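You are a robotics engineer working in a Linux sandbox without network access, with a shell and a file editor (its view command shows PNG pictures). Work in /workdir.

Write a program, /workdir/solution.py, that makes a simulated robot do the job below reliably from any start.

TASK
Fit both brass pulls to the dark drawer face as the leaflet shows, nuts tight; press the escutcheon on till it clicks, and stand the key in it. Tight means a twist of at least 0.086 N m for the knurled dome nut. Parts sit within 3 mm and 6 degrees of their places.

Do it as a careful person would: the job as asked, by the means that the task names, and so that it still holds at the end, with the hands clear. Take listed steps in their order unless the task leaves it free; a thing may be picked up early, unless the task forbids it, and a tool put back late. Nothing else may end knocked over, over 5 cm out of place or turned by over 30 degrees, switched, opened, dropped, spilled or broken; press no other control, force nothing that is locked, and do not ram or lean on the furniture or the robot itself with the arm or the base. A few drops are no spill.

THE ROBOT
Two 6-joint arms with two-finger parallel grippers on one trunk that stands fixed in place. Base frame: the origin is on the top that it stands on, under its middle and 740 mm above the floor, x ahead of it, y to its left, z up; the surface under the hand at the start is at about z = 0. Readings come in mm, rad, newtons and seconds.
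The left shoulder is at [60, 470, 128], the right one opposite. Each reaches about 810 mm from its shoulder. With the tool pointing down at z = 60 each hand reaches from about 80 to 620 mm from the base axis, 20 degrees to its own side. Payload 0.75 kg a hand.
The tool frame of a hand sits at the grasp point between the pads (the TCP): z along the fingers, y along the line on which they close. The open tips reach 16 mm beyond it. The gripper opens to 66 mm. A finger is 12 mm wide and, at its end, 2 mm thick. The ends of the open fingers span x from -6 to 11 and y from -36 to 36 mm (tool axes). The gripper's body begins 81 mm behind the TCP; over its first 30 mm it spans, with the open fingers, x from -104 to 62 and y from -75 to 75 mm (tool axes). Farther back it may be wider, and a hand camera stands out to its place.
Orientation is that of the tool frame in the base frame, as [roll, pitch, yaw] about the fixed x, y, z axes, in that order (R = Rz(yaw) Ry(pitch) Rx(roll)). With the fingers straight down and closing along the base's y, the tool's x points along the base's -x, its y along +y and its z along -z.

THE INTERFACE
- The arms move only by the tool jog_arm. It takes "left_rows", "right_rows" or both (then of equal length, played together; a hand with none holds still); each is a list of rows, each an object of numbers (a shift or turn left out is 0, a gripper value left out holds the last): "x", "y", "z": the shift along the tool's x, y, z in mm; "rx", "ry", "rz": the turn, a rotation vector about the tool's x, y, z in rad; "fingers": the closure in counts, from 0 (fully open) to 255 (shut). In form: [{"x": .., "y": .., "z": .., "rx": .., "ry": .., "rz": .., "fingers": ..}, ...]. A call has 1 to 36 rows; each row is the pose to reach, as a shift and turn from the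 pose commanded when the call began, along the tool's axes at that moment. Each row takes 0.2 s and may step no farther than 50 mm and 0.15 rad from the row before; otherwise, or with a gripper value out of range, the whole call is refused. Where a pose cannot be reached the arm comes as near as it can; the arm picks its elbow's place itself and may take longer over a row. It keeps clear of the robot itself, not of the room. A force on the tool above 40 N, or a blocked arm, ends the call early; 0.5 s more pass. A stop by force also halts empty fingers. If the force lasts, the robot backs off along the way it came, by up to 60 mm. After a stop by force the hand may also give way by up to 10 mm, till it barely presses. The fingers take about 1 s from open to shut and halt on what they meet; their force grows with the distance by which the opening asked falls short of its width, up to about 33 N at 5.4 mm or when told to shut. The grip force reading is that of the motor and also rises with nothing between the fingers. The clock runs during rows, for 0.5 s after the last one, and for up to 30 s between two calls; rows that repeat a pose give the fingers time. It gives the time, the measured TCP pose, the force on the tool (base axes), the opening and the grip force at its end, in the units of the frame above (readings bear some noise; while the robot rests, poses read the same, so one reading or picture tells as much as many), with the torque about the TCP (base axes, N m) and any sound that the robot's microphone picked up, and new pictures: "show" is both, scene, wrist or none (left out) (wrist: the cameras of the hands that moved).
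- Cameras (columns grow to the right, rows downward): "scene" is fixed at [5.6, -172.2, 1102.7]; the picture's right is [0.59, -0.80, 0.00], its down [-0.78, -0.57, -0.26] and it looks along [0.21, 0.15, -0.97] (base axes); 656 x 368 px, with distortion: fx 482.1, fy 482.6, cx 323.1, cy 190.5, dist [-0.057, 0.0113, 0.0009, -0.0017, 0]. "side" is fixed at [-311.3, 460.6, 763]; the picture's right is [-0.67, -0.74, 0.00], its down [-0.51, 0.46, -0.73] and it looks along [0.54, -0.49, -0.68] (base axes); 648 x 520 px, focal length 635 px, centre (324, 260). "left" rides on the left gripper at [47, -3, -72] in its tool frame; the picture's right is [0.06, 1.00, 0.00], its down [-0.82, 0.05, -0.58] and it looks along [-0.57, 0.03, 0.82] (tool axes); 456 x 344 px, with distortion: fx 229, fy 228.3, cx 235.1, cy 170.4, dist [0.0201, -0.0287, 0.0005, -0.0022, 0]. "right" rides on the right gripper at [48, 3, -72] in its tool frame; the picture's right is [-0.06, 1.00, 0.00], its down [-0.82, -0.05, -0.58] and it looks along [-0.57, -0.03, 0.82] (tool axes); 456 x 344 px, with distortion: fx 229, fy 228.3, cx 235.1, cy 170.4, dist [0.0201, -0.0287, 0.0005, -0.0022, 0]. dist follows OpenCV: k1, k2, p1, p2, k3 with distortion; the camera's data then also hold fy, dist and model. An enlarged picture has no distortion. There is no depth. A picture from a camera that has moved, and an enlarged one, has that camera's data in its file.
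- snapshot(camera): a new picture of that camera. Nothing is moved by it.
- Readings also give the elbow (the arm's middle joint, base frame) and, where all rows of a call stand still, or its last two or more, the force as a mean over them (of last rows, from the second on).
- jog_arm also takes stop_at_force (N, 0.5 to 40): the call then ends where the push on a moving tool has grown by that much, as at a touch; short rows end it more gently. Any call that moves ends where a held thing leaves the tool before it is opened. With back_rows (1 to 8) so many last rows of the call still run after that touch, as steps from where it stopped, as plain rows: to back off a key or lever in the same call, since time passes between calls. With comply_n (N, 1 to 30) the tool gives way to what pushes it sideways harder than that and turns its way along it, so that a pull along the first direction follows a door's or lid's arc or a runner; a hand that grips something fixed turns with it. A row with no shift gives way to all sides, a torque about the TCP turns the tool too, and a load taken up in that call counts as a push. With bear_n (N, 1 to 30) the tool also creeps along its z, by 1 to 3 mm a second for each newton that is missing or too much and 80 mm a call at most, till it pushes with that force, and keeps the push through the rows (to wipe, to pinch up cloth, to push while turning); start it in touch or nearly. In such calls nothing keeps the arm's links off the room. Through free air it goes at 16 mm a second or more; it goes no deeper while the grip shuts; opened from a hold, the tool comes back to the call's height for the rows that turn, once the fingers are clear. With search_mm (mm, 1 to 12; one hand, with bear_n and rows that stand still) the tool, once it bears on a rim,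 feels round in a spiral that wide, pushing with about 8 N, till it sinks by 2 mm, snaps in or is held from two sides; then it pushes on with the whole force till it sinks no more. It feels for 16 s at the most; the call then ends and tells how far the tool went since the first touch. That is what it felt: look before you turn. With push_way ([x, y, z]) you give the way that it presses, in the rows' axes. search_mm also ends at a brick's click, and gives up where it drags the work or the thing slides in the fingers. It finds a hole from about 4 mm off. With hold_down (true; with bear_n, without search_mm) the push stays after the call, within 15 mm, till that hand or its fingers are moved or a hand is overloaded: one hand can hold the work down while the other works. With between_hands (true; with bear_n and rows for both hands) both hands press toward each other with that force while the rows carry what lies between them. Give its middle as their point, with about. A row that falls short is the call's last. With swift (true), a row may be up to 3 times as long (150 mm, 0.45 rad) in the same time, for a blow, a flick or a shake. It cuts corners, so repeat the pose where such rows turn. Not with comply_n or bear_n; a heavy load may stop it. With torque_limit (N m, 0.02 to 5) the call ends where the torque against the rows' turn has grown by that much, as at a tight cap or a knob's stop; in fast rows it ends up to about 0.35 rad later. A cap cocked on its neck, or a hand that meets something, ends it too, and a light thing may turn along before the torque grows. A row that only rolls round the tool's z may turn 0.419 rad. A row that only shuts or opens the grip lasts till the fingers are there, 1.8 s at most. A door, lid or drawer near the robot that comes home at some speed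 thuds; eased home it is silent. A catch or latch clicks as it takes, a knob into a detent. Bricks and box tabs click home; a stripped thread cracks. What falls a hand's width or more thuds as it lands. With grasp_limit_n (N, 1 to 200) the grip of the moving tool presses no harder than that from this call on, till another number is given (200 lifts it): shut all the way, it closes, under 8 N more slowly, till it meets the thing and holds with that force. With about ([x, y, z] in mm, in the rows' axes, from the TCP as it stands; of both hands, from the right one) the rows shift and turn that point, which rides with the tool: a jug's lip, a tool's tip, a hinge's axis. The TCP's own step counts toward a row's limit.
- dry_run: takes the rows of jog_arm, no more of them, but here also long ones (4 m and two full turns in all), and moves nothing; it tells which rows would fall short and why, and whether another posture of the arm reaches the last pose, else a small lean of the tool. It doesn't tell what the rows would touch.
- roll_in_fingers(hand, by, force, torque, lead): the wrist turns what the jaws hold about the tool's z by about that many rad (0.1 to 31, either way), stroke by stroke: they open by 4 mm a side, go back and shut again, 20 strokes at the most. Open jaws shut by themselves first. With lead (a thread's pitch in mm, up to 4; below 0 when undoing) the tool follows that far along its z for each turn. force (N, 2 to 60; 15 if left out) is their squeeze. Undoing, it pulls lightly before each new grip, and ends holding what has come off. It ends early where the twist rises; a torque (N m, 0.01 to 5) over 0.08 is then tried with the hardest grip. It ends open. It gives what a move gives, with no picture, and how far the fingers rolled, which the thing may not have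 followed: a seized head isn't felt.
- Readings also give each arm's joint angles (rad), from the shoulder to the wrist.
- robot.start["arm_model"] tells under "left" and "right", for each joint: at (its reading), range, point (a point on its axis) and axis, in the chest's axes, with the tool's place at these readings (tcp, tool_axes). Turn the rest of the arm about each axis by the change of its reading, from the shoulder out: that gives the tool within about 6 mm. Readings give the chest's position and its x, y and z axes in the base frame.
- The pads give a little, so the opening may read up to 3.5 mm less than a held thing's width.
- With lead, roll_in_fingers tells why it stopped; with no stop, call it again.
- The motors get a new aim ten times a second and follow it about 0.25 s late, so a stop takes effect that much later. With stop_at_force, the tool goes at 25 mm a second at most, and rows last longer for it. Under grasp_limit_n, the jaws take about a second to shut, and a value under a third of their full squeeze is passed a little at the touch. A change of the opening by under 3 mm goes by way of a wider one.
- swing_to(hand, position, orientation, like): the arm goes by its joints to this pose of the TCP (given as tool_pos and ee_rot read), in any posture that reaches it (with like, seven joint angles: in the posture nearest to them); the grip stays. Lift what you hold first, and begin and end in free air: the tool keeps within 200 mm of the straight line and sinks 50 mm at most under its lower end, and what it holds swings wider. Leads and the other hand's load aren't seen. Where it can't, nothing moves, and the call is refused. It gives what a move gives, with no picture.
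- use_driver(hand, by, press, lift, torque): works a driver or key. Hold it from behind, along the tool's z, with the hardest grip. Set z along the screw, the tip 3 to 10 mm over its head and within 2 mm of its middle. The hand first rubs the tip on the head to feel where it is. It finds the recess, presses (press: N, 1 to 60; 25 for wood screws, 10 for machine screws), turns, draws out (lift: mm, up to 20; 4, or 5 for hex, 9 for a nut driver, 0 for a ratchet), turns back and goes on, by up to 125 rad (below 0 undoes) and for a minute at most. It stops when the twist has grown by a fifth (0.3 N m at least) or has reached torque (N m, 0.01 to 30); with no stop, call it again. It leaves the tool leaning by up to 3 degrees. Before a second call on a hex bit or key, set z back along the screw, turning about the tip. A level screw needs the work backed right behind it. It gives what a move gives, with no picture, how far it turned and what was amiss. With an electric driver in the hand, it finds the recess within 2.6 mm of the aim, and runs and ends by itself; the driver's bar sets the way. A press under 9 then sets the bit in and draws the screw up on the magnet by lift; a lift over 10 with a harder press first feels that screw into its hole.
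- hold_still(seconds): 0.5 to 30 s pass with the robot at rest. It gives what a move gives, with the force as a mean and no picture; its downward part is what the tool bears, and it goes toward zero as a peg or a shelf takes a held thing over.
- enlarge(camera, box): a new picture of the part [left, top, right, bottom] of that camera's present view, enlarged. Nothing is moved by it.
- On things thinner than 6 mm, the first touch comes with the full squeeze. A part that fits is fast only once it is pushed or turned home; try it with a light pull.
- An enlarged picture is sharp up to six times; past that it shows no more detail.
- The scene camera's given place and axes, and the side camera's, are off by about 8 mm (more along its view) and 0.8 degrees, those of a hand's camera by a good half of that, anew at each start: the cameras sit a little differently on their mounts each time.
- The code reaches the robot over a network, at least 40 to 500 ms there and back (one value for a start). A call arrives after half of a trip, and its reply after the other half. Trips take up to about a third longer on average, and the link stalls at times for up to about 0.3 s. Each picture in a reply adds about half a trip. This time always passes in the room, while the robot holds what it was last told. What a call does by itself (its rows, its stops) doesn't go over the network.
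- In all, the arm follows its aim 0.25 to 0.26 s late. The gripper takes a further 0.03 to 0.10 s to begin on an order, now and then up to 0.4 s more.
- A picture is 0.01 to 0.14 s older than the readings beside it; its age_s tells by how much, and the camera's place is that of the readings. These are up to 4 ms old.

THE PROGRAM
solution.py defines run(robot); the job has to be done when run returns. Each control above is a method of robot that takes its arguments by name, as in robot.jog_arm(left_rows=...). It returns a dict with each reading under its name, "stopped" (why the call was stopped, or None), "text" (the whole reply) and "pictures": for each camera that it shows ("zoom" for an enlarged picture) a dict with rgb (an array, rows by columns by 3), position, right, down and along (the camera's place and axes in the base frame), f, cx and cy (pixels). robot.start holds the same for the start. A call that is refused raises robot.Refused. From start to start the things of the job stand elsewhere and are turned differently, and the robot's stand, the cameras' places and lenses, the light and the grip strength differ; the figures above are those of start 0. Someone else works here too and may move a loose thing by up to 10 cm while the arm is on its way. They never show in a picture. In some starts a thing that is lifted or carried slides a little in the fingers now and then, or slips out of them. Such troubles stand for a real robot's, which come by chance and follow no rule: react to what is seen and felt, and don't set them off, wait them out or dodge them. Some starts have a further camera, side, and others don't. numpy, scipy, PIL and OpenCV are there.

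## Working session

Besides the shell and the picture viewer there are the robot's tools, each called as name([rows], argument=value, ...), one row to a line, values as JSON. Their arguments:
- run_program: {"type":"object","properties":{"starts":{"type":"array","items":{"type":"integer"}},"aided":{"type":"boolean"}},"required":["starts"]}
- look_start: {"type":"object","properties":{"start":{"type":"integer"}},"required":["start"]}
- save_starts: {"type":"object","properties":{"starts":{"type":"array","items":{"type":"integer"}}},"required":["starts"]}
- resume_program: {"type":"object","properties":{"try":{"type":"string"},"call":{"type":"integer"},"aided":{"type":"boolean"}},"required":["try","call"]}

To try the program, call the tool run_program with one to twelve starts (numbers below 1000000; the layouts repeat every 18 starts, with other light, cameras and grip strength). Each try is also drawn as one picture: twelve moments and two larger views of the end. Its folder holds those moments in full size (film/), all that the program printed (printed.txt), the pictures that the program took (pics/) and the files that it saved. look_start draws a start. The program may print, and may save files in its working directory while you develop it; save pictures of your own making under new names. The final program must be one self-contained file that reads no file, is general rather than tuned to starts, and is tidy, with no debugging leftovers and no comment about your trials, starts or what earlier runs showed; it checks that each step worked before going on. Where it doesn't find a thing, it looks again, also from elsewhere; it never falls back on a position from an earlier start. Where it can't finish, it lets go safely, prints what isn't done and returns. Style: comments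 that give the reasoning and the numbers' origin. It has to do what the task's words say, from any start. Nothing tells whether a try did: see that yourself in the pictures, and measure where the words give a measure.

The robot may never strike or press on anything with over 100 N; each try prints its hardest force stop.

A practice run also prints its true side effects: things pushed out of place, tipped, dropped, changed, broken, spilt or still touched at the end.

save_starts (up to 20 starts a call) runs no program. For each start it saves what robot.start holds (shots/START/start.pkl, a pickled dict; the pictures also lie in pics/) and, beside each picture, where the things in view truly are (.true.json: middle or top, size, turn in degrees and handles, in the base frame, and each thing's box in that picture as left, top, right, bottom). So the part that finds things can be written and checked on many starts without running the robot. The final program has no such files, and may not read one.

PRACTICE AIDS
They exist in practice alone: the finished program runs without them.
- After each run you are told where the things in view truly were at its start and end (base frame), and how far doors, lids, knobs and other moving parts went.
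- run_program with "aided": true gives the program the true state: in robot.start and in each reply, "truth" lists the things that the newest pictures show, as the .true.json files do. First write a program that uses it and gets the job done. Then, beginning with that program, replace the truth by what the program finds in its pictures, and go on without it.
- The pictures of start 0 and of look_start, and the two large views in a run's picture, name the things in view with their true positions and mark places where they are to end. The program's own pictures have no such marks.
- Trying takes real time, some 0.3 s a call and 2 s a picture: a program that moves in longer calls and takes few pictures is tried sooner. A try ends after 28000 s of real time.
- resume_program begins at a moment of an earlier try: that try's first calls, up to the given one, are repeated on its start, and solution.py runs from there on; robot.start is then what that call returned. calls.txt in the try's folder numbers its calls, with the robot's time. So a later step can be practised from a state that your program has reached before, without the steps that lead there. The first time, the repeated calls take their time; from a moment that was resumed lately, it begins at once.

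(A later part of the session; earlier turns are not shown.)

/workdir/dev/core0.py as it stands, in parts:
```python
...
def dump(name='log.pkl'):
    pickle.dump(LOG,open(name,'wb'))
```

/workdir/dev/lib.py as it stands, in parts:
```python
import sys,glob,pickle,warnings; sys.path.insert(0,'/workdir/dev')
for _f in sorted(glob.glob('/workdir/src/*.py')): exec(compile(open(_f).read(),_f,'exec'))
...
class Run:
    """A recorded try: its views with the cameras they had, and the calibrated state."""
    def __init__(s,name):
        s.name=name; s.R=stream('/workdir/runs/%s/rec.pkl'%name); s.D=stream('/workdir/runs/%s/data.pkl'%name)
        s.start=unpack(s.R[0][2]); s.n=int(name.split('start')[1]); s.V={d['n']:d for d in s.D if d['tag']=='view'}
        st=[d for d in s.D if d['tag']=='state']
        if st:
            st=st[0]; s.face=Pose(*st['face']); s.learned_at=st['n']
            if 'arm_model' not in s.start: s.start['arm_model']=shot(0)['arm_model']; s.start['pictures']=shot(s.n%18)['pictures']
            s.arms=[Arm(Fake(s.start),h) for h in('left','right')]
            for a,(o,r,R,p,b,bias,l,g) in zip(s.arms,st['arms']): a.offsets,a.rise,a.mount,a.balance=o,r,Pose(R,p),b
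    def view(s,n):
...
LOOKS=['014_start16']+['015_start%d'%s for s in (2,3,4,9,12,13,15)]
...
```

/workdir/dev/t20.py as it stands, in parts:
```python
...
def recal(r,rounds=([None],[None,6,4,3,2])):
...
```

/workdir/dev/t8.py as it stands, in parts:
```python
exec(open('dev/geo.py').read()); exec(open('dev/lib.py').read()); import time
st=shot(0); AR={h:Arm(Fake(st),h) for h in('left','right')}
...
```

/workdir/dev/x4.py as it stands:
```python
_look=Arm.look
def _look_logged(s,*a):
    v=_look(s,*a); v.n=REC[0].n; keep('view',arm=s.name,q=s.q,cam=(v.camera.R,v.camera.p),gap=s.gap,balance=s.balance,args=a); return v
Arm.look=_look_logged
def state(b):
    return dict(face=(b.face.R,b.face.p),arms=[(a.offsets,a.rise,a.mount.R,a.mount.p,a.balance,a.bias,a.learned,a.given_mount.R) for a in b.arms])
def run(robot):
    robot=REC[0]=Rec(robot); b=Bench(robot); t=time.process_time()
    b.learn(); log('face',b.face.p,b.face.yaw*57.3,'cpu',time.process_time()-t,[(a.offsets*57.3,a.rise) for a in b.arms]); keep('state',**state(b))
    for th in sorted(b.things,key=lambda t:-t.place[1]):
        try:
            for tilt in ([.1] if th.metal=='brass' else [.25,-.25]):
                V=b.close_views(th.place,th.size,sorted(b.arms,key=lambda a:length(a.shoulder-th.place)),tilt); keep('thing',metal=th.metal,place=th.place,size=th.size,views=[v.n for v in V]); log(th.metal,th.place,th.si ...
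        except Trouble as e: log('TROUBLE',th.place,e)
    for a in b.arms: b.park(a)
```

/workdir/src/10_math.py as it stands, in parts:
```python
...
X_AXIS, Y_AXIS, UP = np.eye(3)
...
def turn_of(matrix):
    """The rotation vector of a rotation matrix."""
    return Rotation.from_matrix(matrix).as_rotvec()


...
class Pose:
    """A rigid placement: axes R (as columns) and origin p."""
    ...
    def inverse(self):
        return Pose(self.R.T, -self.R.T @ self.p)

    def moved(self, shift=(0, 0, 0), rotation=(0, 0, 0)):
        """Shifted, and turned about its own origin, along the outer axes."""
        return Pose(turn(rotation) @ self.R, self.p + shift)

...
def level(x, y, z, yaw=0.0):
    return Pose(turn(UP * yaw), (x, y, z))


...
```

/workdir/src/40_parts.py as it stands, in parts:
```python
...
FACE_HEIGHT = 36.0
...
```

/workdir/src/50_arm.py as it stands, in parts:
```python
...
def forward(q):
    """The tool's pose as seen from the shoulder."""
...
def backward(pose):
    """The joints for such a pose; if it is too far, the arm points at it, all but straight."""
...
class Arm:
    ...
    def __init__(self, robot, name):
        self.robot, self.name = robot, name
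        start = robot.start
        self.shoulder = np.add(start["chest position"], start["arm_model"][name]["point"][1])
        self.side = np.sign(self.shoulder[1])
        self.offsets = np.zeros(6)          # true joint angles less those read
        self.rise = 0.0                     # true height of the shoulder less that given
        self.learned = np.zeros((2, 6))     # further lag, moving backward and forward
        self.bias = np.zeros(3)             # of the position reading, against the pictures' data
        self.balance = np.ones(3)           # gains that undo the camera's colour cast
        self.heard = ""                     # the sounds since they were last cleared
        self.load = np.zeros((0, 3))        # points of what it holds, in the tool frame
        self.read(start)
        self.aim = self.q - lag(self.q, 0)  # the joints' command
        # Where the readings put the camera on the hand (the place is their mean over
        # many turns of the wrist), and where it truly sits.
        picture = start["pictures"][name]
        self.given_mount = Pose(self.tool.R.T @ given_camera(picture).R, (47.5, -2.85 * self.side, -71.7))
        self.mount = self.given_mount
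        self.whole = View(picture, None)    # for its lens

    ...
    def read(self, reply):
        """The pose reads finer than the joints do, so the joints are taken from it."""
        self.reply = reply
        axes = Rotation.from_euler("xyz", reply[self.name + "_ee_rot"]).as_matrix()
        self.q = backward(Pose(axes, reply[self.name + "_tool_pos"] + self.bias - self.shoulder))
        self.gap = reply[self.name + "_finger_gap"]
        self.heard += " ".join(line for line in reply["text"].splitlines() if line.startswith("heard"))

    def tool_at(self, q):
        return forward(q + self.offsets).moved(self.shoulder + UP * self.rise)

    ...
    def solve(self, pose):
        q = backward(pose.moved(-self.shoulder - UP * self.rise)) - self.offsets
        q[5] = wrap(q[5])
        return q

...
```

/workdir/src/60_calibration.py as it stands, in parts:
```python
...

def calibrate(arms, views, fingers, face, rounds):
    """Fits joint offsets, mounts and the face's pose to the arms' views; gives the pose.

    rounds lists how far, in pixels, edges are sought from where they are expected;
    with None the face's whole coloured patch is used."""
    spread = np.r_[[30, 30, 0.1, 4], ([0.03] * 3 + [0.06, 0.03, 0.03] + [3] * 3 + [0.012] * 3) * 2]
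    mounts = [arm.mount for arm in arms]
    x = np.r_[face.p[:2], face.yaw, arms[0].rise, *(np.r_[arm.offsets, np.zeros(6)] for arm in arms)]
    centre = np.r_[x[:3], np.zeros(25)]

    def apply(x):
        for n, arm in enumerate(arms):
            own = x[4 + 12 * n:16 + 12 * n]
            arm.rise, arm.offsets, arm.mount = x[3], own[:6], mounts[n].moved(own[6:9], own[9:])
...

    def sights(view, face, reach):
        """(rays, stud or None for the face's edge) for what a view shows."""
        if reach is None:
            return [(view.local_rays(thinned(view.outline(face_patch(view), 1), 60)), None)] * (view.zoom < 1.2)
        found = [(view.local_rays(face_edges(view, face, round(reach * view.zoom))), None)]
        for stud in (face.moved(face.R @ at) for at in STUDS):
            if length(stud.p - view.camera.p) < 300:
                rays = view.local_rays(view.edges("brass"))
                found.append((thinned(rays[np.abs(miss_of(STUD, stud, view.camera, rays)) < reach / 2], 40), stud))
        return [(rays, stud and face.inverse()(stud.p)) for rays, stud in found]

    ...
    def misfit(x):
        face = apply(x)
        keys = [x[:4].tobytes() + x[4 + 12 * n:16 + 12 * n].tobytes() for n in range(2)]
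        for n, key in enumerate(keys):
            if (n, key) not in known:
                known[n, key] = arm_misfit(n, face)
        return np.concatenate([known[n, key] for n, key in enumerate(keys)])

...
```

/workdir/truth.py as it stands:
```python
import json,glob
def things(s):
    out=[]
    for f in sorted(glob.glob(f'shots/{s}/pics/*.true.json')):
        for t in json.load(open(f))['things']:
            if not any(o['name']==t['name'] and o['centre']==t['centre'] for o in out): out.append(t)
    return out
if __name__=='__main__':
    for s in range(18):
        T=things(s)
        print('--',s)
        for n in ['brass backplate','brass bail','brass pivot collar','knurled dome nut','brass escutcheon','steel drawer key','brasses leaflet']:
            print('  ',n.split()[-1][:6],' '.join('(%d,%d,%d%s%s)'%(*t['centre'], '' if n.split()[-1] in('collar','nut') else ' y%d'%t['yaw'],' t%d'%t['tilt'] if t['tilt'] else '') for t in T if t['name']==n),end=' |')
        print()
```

```bash
cd /workdir && python - <<'E'
p='src/50_arm.py'; s=open(p).read()
s=s.replace("        self.rise = 0.0                     # true height of the shoulder less that given\n","        self.base = Pose(p=self.shoulder)   # where the shoulder truly is\n")
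s=s.replace("return forward(q + self.offsets).moved(self.shoulder + UP * self.rise)","return self.base @ forward(q + self.offsets)")
s=s.replace("q = backward(pose.moved(-self.shoulder - UP * self.rise)) - self.offsets","q = backward(self.base.inverse() @ pose) - self.offsets")
open(p,'w').write(s)
p='src/60_calibration.py'; s=open(p).read()
old=s[s.index("    spread = np.r_[[30, 30, 0.1, 4]"):s.index("    def sights(")]
new='''    own_spread = [0.03] * 3 + [0.06, 0.04, 0.04] + [3] * 3 + [0.012] * 3 + [6, 6, 3] + [TILT] * 2
    spread = np.r_[[30, 30, 0.1], own_spread * 2]
    mounts = [arm.mount for arm in arms]
    x = np.r_[face.p[:2], face.yaw, *(np.r_[arm.offsets, np.zeros(6), arm.base.p - arm.shoulder,
                                            turn_of(arm.base.R)[:2]] for arm in arms)]
    centre = np.r_[x[:3], np.zeros(len(x) - 3)]

    def apply(x):
        for arm, mount, own in zip(arms, mounts, x[3:].reshape(2, -1)):
            arm.offsets, arm.mount = own[:6], mount.moved(own[6:9], own[9:12])
            arm.base = Pose(p=arm.shoulder).moved(own[12:15], (*own[15:], 0))
        return level(x[0], x[1], FACE_HEIGHT, x[2])

'''
s=s.replace(old,new).replace("keys = [x[:4].tobytes() + x[4 + 12 * n:16 + 12 * n].tobytes() for n in range(2)]","keys = [x[:3].tobytes() + own.tobytes() for own in x[3:].reshape(2, -1)]")
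s=s.replace("def calibrate(","TILT = 0.01\n\n\ndef calibrate(")
open(p,'w').write(s)
p='dev/lib.py'; s=open(p).read()
s=s.replace("a.offsets,a.rise,a.mount,a.balance=o,r,Pose(R,p),b","a.offsets,a.base,a.mount,a.balance=o,(Pose(*r) if isinstance(r,tuple) else Pose(p=a.shoulder+UP*r)),Pose(R,p),b")
s=s.replace("            st=st[0];","            st=st[0]\n            if os.path.exists('/workdir/v/st_%s.pkl'%name): st=pickle.load(open('/workdir/v/st_%s.pkl'%name,'rb'))\n           ").replace("import sys,glob,","import os,sys,glob,")
open(p,'w').write(s)
p='dev/x4.py'; s=open(p).read(); s=s.replace("(a.offsets,a.rise,a.mount.R","(a.offsets,(a.base.R,a.base.p),a.mount.R").replace("(a.offsets*57.3,a.rise)","(a.offsets*57.3,a.base.p-a.shoulder)"); open(p,'w').write(s)
E
cat > dev/t22.py <<'E'
import lib
from lib import *
from t20 import recal
lib.TILT=float(sys.argv[1])
for name in LOOKS[:int(sys.argv[2])]:
    r=Run(name); V,fingers,f0,m=recal(r)
    print(name,r.face.p[:2],'%.2f m%.3f'%(r.face.yaw*57.3,m),*['\n    %s %s %s'%(a.offsets*57.3,a.base.p-a.shoulder,turn_of(a.base.R)[:2]*57.3) for a in r.arms],flush=True)
    if len(sys.argv)>3: pickle.dump(dict(n=r.learned_at,face=(r.face.R,r.face.p),arms=[(a.offsets,(a.base.R,a.base.p),a.mount.R,a.mount.p,a.balance,0,0,0) for a in r.arms]),open('v/st_%s.pkl'%name,'wb'))
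E
export OMP_NUM_THREADS=1 OPENBLAS_NUM_THREADS=1; (python dev/t22.py 0.01 4 > v/o1.txt &  python dev/t22.py 0.00001 4 > v/o2.txt; wait); cat v/o1.txt v/o2.txt
```

```text
014_start16 [259.65 104.65] -88.80 m0.146 
    [ 2.28 -0.03  0.07 -3.22  3.13  2.84] [-1.95  4.01  0.24] [-0.02  0.05] 
    [ 1.28 -0.09 -0.07  0.18  0.49  1.81] [ 9.7  -0.27 -1.18] [-0.04  0.07]
015_start2 [265.29  51.84] -89.33 m0.134 
    [ 1.5   0.29 -0.16 -2.7   0.91  1.95] [-2.77  1.08  0.44] [-0.2  -0.17] 
    [ 1.43  0.65 -0.2  -2.18  1.02 -1.23] [ 9.27  0.91 -1.4 ] [-0.01 -0.46]
015_start3 [320.57   0.69] -89.82 m0.149 
    [ 1.57  0.42 -0.73 -4.1  -0.67  0.59] [-2.72  4.88  0.03] [-0.55  0.05] 
    [ 0.21  0.14  0.01  0.35  0.84 -1.55] [10.83 -1.22 -1.98] [ 0.11 -0.1 ]
015_start4 [316.46  12.15] -88.51 m0.140 
    [ 0.38 -0.16 -0.04  3.31  2.45 -1.78] [-1.11  3.4   1.32] [0.55 0.27] 
    [ 0.05  0.45 -0.05  4.95 -1.83 -2.17] [ 7.72 -0.1  -0.93] [ 0.25 -0.42]
014_start16 [259.88 104.56] -88.78 m0.144 
    [ 2.29 -0.05  0.09 -3.23  3.13  2.83] [-1.84  3.79  0.1 ] [-0.  0.] 
    [ 1.31 -0.04 -0.06  0.19  0.49  1.82] [10.19 -0.46 -1.27] [0. 0.]
015_start2 [265.34  53.07] -89.27 m0.145 
    [ 1.57  0.05 -0.18 -2.69  0.94  1.96] [-3.17  1.94  0.61] [-0. -0.] 
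    [ 1.42  0.67 -0.33 -2.27  1.08 -1.29] [ 9.48  1.94 -0.42] [-0. -0.]
015_start3 [321.03   1.3 ] -89.89 m0.155 
    [ 1.51 -0.3  -0.57 -4.17 -0.69  0.64] [-1.67  5.24 -1.22] [-0.  0.] 
    [ 0.14 -0.02  0.02  0.35  0.85 -1.53] [10.76 -0.23 -1.95] [ 0. -0.]
015_start4 [316.49  11.29] -88.53 m0.151 
    [ 0.41  0.56 -0.12  3.29  2.43 -1.73] [-1.21  2.93  1.69] [ 0. -0.] 
    [ 0.03  0.09 -0.08  4.9  -1.79 -2.16] [ 7.76 -0.8  -0.33] [-0. -0.]
```

```bash
cd /workdir; ls; ls src dev; wc -l src/*.py
```

```text
dev
mont.py
pics
runs
shots
solution.py
src
start0
truth.py
v
dev:
a3.py
a4.py
base0.py
build.py
cal0.py
cal8.pkl
cal8.py
core0.py
e1.py
e2.py
e3.py
e4.py
g1.py
g2.py
g3.py
g4.py
g5.py
g6.py
g7.py
geo.py
harness.py
joint.py
kin.py
kin0.py
lib.py
plot.py
res.py
sfm.py
t1.py
t10.py
t11.py
t12.py
t13.py
t14.py
t15.py
t16.py
t17.py
t18.py
t19.py
t2.py
t20.py
t21.py
t22.py
t3.py
t4.py
t5.py
t6.py
t7.py
t8.py
t9.py
x1.py
x2.py
x3.py
x4.py
xlib.py

src:
10_math.py
20_view.py
30_shapes.py
40_parts.py
50_arm.py
55_room.py
60_calibration.py
65_finding.py
80_job.py
  118 src/10_math.py
  167 src/20_view.py
  109 src/30_shapes.py
  136 src/40_parts.py
  281 src/50_arm.py
  208 src/55_room.py
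  159 src/60_calibration.py
   72 src/65_finding.py
  100 src/80_job.py
 1350 total
```

```bash
cd /workdir; cat src/10_math.py src/20_view.py src/30_shapes.py
```

```text
import copy
from functools import cached_property
from itertools import product

import cv2
import numpy as np
from scipy.spatial.transform import Rotation

X_AXIS, Y_AXIS, UP = np.eye(3)
DOWN = np.diag([-1.0, 1.0, -1.0])       # fingers down, camera on the robot's side
AROUND = np.arange(-6, 6) * np.pi / 6   # headings to choose from
DICE = np.random.default_rng(0)         # breaks ties, so that a second attempt differs


class Trouble(Exception):
    """A step did not work out; the text says how."""


# ---------------------------------------------------------------- geometry

def unit(v):
    v = np.asarray(v, float)
    return v / np.maximum(np.linalg.norm(v, axis=-1, keepdims=True), 1e-12)


def length(v):
    return float(np.linalg.norm(v))


def turn(vector):
    """The rotation matrix of a rotation vector."""
    return cv2.Rodrigues(np.array(vector, float))[0]


def turn_of(matrix):
    """The rotation vector of a rotation matrix."""
    return Rotation.from_matrix(matrix).as_rotvec()


def wrap(angle):
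    return (angle + np.pi) % (2 * np.pi) - np.pi


def angle_between(a, b):
    return float(np.arctan2(length(np.cross(a, b)), np.dot(a, b)))


def angle_about(axis, a, b):
    """The turn about axis that takes a's direction to b's."""
    return float(np.arctan2(np.dot(axis, np.cross(a, b)),
                            np.dot(a, b) - np.dot(a, axis) * np.dot(b, axis)))


def aligning(a, b):
    """The smallest rotation that takes direction a to direction b."""
    return turn(unit(np.cross(a, b)) * angle_between(a, b))


def orthonormal(matrix):
    u, _, v = np.linalg.svd(matrix)
    return u @ v


class Pose:
    """A rigid placement: axes R (as columns) and origin p."""

    def __init__(self, R=None, p=(0, 0, 0)):
        self.R = np.eye(3) if R is None else np.array(R, float)
        self.p = np.array(p, float)

    def __matmul__(self, other):
        return Pose(self.R @ other.R, self.R @ other.p + self.p)

    def __call__(self, points):
        return np.asarray(points, float) @ self.R.T + self.p

    def inverse(self):
        return Pose(self.R.T, -self.R.T @ self.p)

    def moved(self, shift=(0, 0, 0), rotation=(0, 0, 0)):
        """Shifted, and turned about its own origin, along the outer axes."""
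        return Pose(turn(rotation) @ self.R, self.p + shift)

    def raised(self, height):
        return self.moved(UP * height)

    @property
    def yaw(self):
        return float(np.arctan2(self.R[1, 0], self.R[0, 0]))

    @property
    def tilt(self):
        return angle_between(self.R[:, 2], UP)


def level(x, y, z, yaw=0.0):
    return Pose(turn(UP * yaw), (x, y, z))


def robust_fit(misfit, start, spread, scales, centre=None):
    """Gauss-Newton fit that gives stray measurements little say (Cauchy weights).

    misfit(x) gives one number per measurement; spread is how far each unknown is
    expected to lie from centre; scales lists, round by round, the misfit that
    still counts as good. Returns the unknowns and the last misfits."""
    x = np.array(start, float)
    spread = np.asarray(spread, float)
    centre = x.copy() if centre is None else centre
    for scale in scales:
        r = misfit(x)
        steps = np.minimum(spread * 0.01, 0.05)
        slope = np.array([(misfit(x + step * e) - r) / step
                          for step, e in zip(steps, np.eye(len(x)))]).T
        # Neighbouring outline points share their errors; ten count as one.
        weight = 0.1 / (scale ** 2 + r ** 2)
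        normal = slope.T @ (slope * weight[:, None]) + np.diag(spread ** -2)
        x -= np.linalg.solve(normal, slope.T @ (weight * r) + (x - centre) / spread ** 2)
    return x, misfit(x)


# ---------------------------------------------------------------- pictures

class View:
    """One picture: its lens, its colours sorted by material, and where it was taken."""

    def __init__(self, picture, camera, joints=None, balance=(1, 1, 1)):
        self.camera, self.joints = camera, joints
        self.rgb = picture["rgb"].astype(np.float32)
        self.size = np.array(self.rgb.shape[1::-1])
        # The given centre counts from the picture's corner, pixels from their middles.
        self.lens = np.array([[picture["f"], 0, picture["cx"] - 0.5],
                              [0, picture.get("fy", picture["f"]), picture["cy"] - 0.5],
                              [0, 0, 1]])
        self.dist = np.array(picture.get("dist", np.zeros(5)), float)
        self.zoom = picture["f"] / 229
        self.hidden = np.zeros(self.rgb.shape[:2], bool)      # behind the fingers
        self.outlines = {}
        self.sort_colours(balance)

    def sort_colours(self, balance):
        """Sorts the pixels by material; balance undoes the camera's colour cast."""
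        r, g, b = cv2.split(cv2.GaussianBlur(self.rgb, (0, 0), 0.8) * np.float32(balance))
        top = np.maximum(np.maximum(r, g), b)
        self.light = (r + g + b) / 3
        # Yellowness reads about 0.4 on brass, 0.22 on bare wood, 0.18 on the drawer
        # face. Highlights on brass wash out, but nothing else is both so bright and warm.
        self.yellow = (np.minimum(r, g) - b) / (top + 15)
        self.core = (self.yellow > 0.3) | ((g > 205) & (self.yellow > 0.08))
        # Colours blur, so the rim of brass lies halfway between it and what is beside it.
        beside = cv2.erode(self.yellow, np.ones((9, 9)))
        self.brass = self.core | (grown(self.core, 3) & (self.yellow > (beside + 0.42) / 2))
        # Red over green reads about 0.38 on the drawer face, 0.17 on brass and trays.
        self.red = ((r - g) / (top + 15) > 0.28) & (g - b > 0.08 * r) & (r > 40)
        # Red over blue reads -0.15 on the bench, 0 on paper and steel, 0.3 on the trays.
        self.warm = (r - b) / (top + 15)
        self.bench = (self.warm < -0.07) & (b > 60)
        self.brown = (self.warm > 0.17) & ~self.red & ~self.brass
        self.grey = (self.warm > -0.07) & (self.warm < 0.15)

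    def pixels(self, points, camera=None):
        """Where points appear; those behind the camera come out far off the picture."""
        camera = camera or self.camera
        local = (np.asarray(points, float) - camera.p) @ camera.R
        depth = np.maximum(local[..., 2], 1e-3)
        x, y = local[..., 0] / depth, local[..., 1] / depth
        k1, k2, p1, p2 = self.dist[:4]
        rr = np.minimum(x * x + y * y, 2.0)       # the lens model ends at the corners
        gain = 1 + k1 * rr + k2 * rr * rr
        u = x * gain + 2 * p1 * x * y + p2 * (rr + 2 * x * x)
        v = y * gain + p1 * (rr + 2 * y * y) + 2 * p2 * x * y
        found = np.stack([u, v], -1) * self.lens[[0, 1], [0, 1]] + self.lens[:2, 2]
        return np.where(local[..., 2:] > 5, np.clip(found, -1e4, 1e4), -1e4)

    def local_rays(self, pixels):
        """Unit rays through pixels, in the camera's axes."""
        if len(pixels) == 0:
            return np.zeros((0, 3))
        flat = cv2.undistortPoints(np.asarray(pixels, float).reshape(-1, 1, 2),
                                   self.lens, self.dist).reshape(-1, 2)
        return unit(np.c_[flat, np.ones(len(flat))])

    def rays(self, pixels):
        return self.local_rays(pixels) @ self.camera.R.T

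    def ground(self, pixels, height):
        """Where the rays through pixels come down to that height."""
        rays = self.rays(pixels)
        reach = (height - self.camera.p[2]) / np.minimum(rays[:, 2], -1e-3)
        return self.camera.p + rays * reach[:, None]

    def sample(self, image, pixels):
        """The image's values at pixels, and whether each is in plain view."""
        pixels = np.asarray(pixels)
        column, row = np.moveaxis(np.clip(np.rint(pixels), 0, self.size - 1).astype(int), -1, 0)
        inside = ((pixels > 1) & (pixels < self.size - 2)).all(-1)
        return image[row, column], inside & ~self.hidden[row, column]

    def sharpen(self, points, normals, reach=3, image=None):
        """Slides points along their normals to where the colour changes fastest.

        Gives the new points, to a fraction of a pixel, and which of them are in
        plain view and on a real edge."""
        if len(points) == 0:
            return points, np.zeros(0, bool)
        image = self.rgb if image is None else image
        steps = np.arange(-reach - 0.5, reach + 1.01, 0.5)
        lines = (points[:, None] + steps[:, None] * normals[:, None]).astype(np.float32)
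        profile = cv2.remap(image, lines, None, cv2.INTER_LINEAR).reshape(len(points), len(steps), -1)
        change = unit(profile[:, -2:].mean(1) - profile[:, :2].mean(1))
        slope = np.einsum("nkc,nc->nk", profile[:, 2:] - profile[:, :-2], change)
        peak = np.clip(slope.argmax(1), 1, slope.shape[1] - 2)
        near = np.abs(np.arange(slope.shape[1]) - peak[:, None]) <= 3
        weight = np.maximum(slope - 0.4 * slope.max(1, keepdims=True), 0) * near
        shift = (weight * steps[1:-1]).sum(1) / np.maximum(weight.sum(1), 1e-6)
        plain = self.sample(self.hidden, lines[:, [0, -1]])[1].all(1)
        return points + shift[:, None] * normals, plain & (slope.max(1) > 3)

    def outline(self, mask, reach=3, image=None):
        """The picture's edges along a mask's rim; colour alone is blurred over two pixels."""
        mask = mask.astype(np.uint8)
        loops = [c[:, 0] for c in cv2.findContours(mask, cv2.RETR_LIST, cv2.CHAIN_APPROX_NONE)[0]
                 if len(c) >= 12]
        if not loops:
            return np.zeros((0, 2))
        points = thinned(np.concatenate(loops), 3000)
        down, right = np.gradient(cv2.GaussianBlur(mask.astype(np.float32), (0, 0), 1.5))
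        normals = -unit(np.c_[right[points[:, 1], points[:, 0]], down[points[:, 1], points[:, 0]]])
        points, good = self.sharpen(points, normals, reach, image)
        return points[good]

    @cached_property
    def steel(self):
        """Grey, less the thin grey seams where the bench's blue blurs into brown."""
        return opened(self.grey, 1 + 2 * int(min(self.zoom, 2)))

    @cached_property
    def faint_brass(self):
        """Brass in a wide picture, where a wire is too thin to show its full colour."""
        stands_out = cv2.morphologyEx(self.yellow, cv2.MORPH_TOPHAT, np.ones((11, 11)))
        return self.brass | ((stands_out > 0.2) & (self.yellow > 0.1))

    def mask(self, metal):
        return self.brass if metal == "brass" else self.steel

    def edges(self, metal):
        if metal not in self.outlines:
            self.outlines[metal] = self.outline(closed(self.mask(metal), 3 if self.zoom < 3 else 5),
                                                2 if self.zoom < 1.5 else 3)
        return self.outlines[metal]


def opened(mask, size):
    return cv2.morphologyEx(mask.astype(np.uint8), cv2.MORPH_OPEN, np.ones((size, size))) > 0


def closed(mask, size):
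    return cv2.morphologyEx(mask.astype(np.uint8), cv2.MORPH_CLOSE, np.ones((size, size))) > 0


def grown(mask, pixels):
    disc = cv2.getStructuringElement(cv2.MORPH_ELLIPSE, (2 * int(pixels) + 1,) * 2)
    return cv2.dilate(mask.astype(np.uint8), disc) > 0


def patches(mask, least):
    """The mask's connected patches of at least so many pixels, as (column, row) lists."""
    count, labels, stats, _ = cv2.connectedComponentsWithStats(mask.astype(np.uint8))
    return [np.argwhere(labels == n)[:, ::-1] for n in range(1, count)
            if stats[n, cv2.CC_STAT_AREA] >= least]


def thinned(items, most):
    """At most so many of the items, evenly spread."""
    return items[np.linspace(0, len(items) - 1, min(most, len(items))).astype(int)]


def line_distance(points, corners):
    """Distance of plane points from a chain of corners; positive on the chain's left."""
    start, along = corners[:-1], np.diff(corners, axis=0)
    offset = points[:, None] - start
    part = np.clip((offset * along).sum(-1) / np.maximum((along ** 2).sum(-1), 1e-12), 0, 1)
    gap = np.linalg.norm(offset - part[..., None] * along, axis=-1)
    side = along[:, 0] * offset[..., 1] - along[:, 1] * offset[..., 0]
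    nearest = np.arange(len(points)), gap.argmin(1)
    return gap[nearest] * np.sign(side[nearest])


# ---------------------------------------------------------------- shapes
# Every shape tells, for rays from one origin (in its own axes), by how many mm they
# miss it; rays that hit it give a negative number. On its outline that is zero.

def mirrored(half):
    half = np.array(half, float)
    return np.r_[half, half[::-1] * (-1, 1)]


def ring(x, y, radius, count=24):
    angles = np.arange(count) * 2 * np.pi / count
    return np.c_[x + radius * np.cos(angles), y + radius * np.sin(angles)]


def rectangle(x0, x1, y0, y1):
    return np.array([(x0, y0), (x1, y0), (x1, y1), (x0, y1)], float)


class Figure:
    """Signed distance from a plane figure with holes, tabulated on a fine grid."""

    def __init__(self, corners, holes=(), cell=0.1, margin=6):
        self.cell = cell
        self.low = corners.min(0) - margin
        self.last = np.ceil((corners.max(0) + margin - self.low) / cell)
        grid = np.zeros(self.last[::-1].astype(int) + 1, np.uint8)
        for loop, value in [(corners, 1)] + [(hole, 0) for hole in holes]:
            cv2.fillPoly(grid, [np.int32(np.rint((loop - self.low) / cell * 16))], value, shift=4)
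        outside, inside = (cv2.distanceTransform(g, cv2.DIST_L2, cv2.DIST_MASK_PRECISE)
                           for g in (1 - grid, grid))
        self.table = cv2.GaussianBlur((outside - inside + grid) * np.float32(cell), (0, 0), 1)

    def __call__(self, x, y):
        u, v = (x - self.low[0]) / self.cell, (y - self.low[1]) / self.cell
        cu, cv = np.clip(u, 0, self.last[0] - 1.001), np.clip(v, 0, self.last[1] - 1.001)
        i, j = cv.astype(int), cu.astype(int)
        a, b, t = cv - i, cu - j, self.table
        return ((1 - a) * ((1 - b) * t[i, j] + b * t[i, j + 1])
                + a * ((1 - b) * t[i + 1, j] + b * t[i + 1, j + 1])
                + np.hypot(u - cu, v - cv) * self.cell)


def crossing(origin, rays, heights):
    """x and y of rays where they pass the given heights."""
    steep = np.where(np.abs(rays[:, 2]) < 1e-3, 1e-3, rays[:, 2])
    reach = (np.asarray(heights) - origin[2]) / steep[:, None]
    return origin[0] + reach * rays[:, :1], origin[1] + reach * rays[:, 1:2]


class Sheet:
    """A flat part; its underside is at z = 0."""

    def __init__(self, corners, holes, thickness):
        self.figure = Figure(corners, holes)
        self.heights = np.linspace(0, thickness, 3)
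        x, y = (g.ravel() for g in np.mgrid[-60:61:3.0, -60:61:3.0])
        flat = np.r_[corners, np.c_[x, y][self.figure(x, y) < 0]]
        self.cloud = np.concatenate([np.c_[flat, np.full(len(flat), z)] for z in (0, thickness)])

    def miss(self, origin, rays):
        return self.figure(*crossing(origin, rays, self.heights)).min(1)


class Lathe:
    """A round part about z, from its profile of (radius, height), taken as solid."""

    def __init__(self, profile):
        profile = np.array(profile, float)
        self.figure = Figure(mirrored(profile), cell=0.05)
        self.middle = UP * (profile[0, 1] + profile[-1, 1]) / 2
        self.cloud = np.concatenate([np.c_[ring(0, 0, r, 16), np.full(16, z)] for r, z in profile])
        self.reach = np.linalg.norm(self.cloud - self.middle, axis=1).max()

    def miss(self, origin, rays):
        along = rays @ (self.middle - origin)
        for span in (self.reach, self.reach / 8):       # coarse, then fine
            along = along[:, None] + np.linspace(-span, span, 17)
            points = origin + along[..., None] * rays[:, None]
            gap = self.figure(np.hypot(points[..., 0], points[..., 1]), points[..., 2])
            along = along[np.arange(len(rays)), gap.argmin(1)]
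        return gap.min(1)


class Wire:
    """A part of round section, from chains of (x, y, z, radius): a row of spheres."""

    def __init__(self, *chains):
        beads = []
        for chain in map(np.array, chains):
            run = np.r_[0, np.cumsum(np.linalg.norm(np.diff(chain[:, :3], axis=0), axis=1))]
            places = np.linspace(0, run[-1], int(run[-1] / 0.7) + 2)
            beads.append(np.array([np.interp(places, run, column) for column in chain.T]).T)
        beads = np.concatenate(beads)
        self.centres, self.radii = beads[:, :3], beads[:, 3]
        self.cloud = np.concatenate([self.centres[::2] + self.radii[::2, None] * way
                                     for way in np.r_[np.eye(3), -np.eye(3)]])

    def miss(self, origin, rays):
        offset = self.centres - origin
        across = np.maximum((offset ** 2).sum(1) - (rays @ offset.T) ** 2, 0)
        return (np.sqrt(across) - self.radii).min(1)


def miss_of(shape, pose, camera, local_rays):
    """By how much a camera's rays miss the shape at that pose."""
    seen = pose.inverse() @ camera
    return shape.miss(seen.p, local_rays @ seen.R.T)
```

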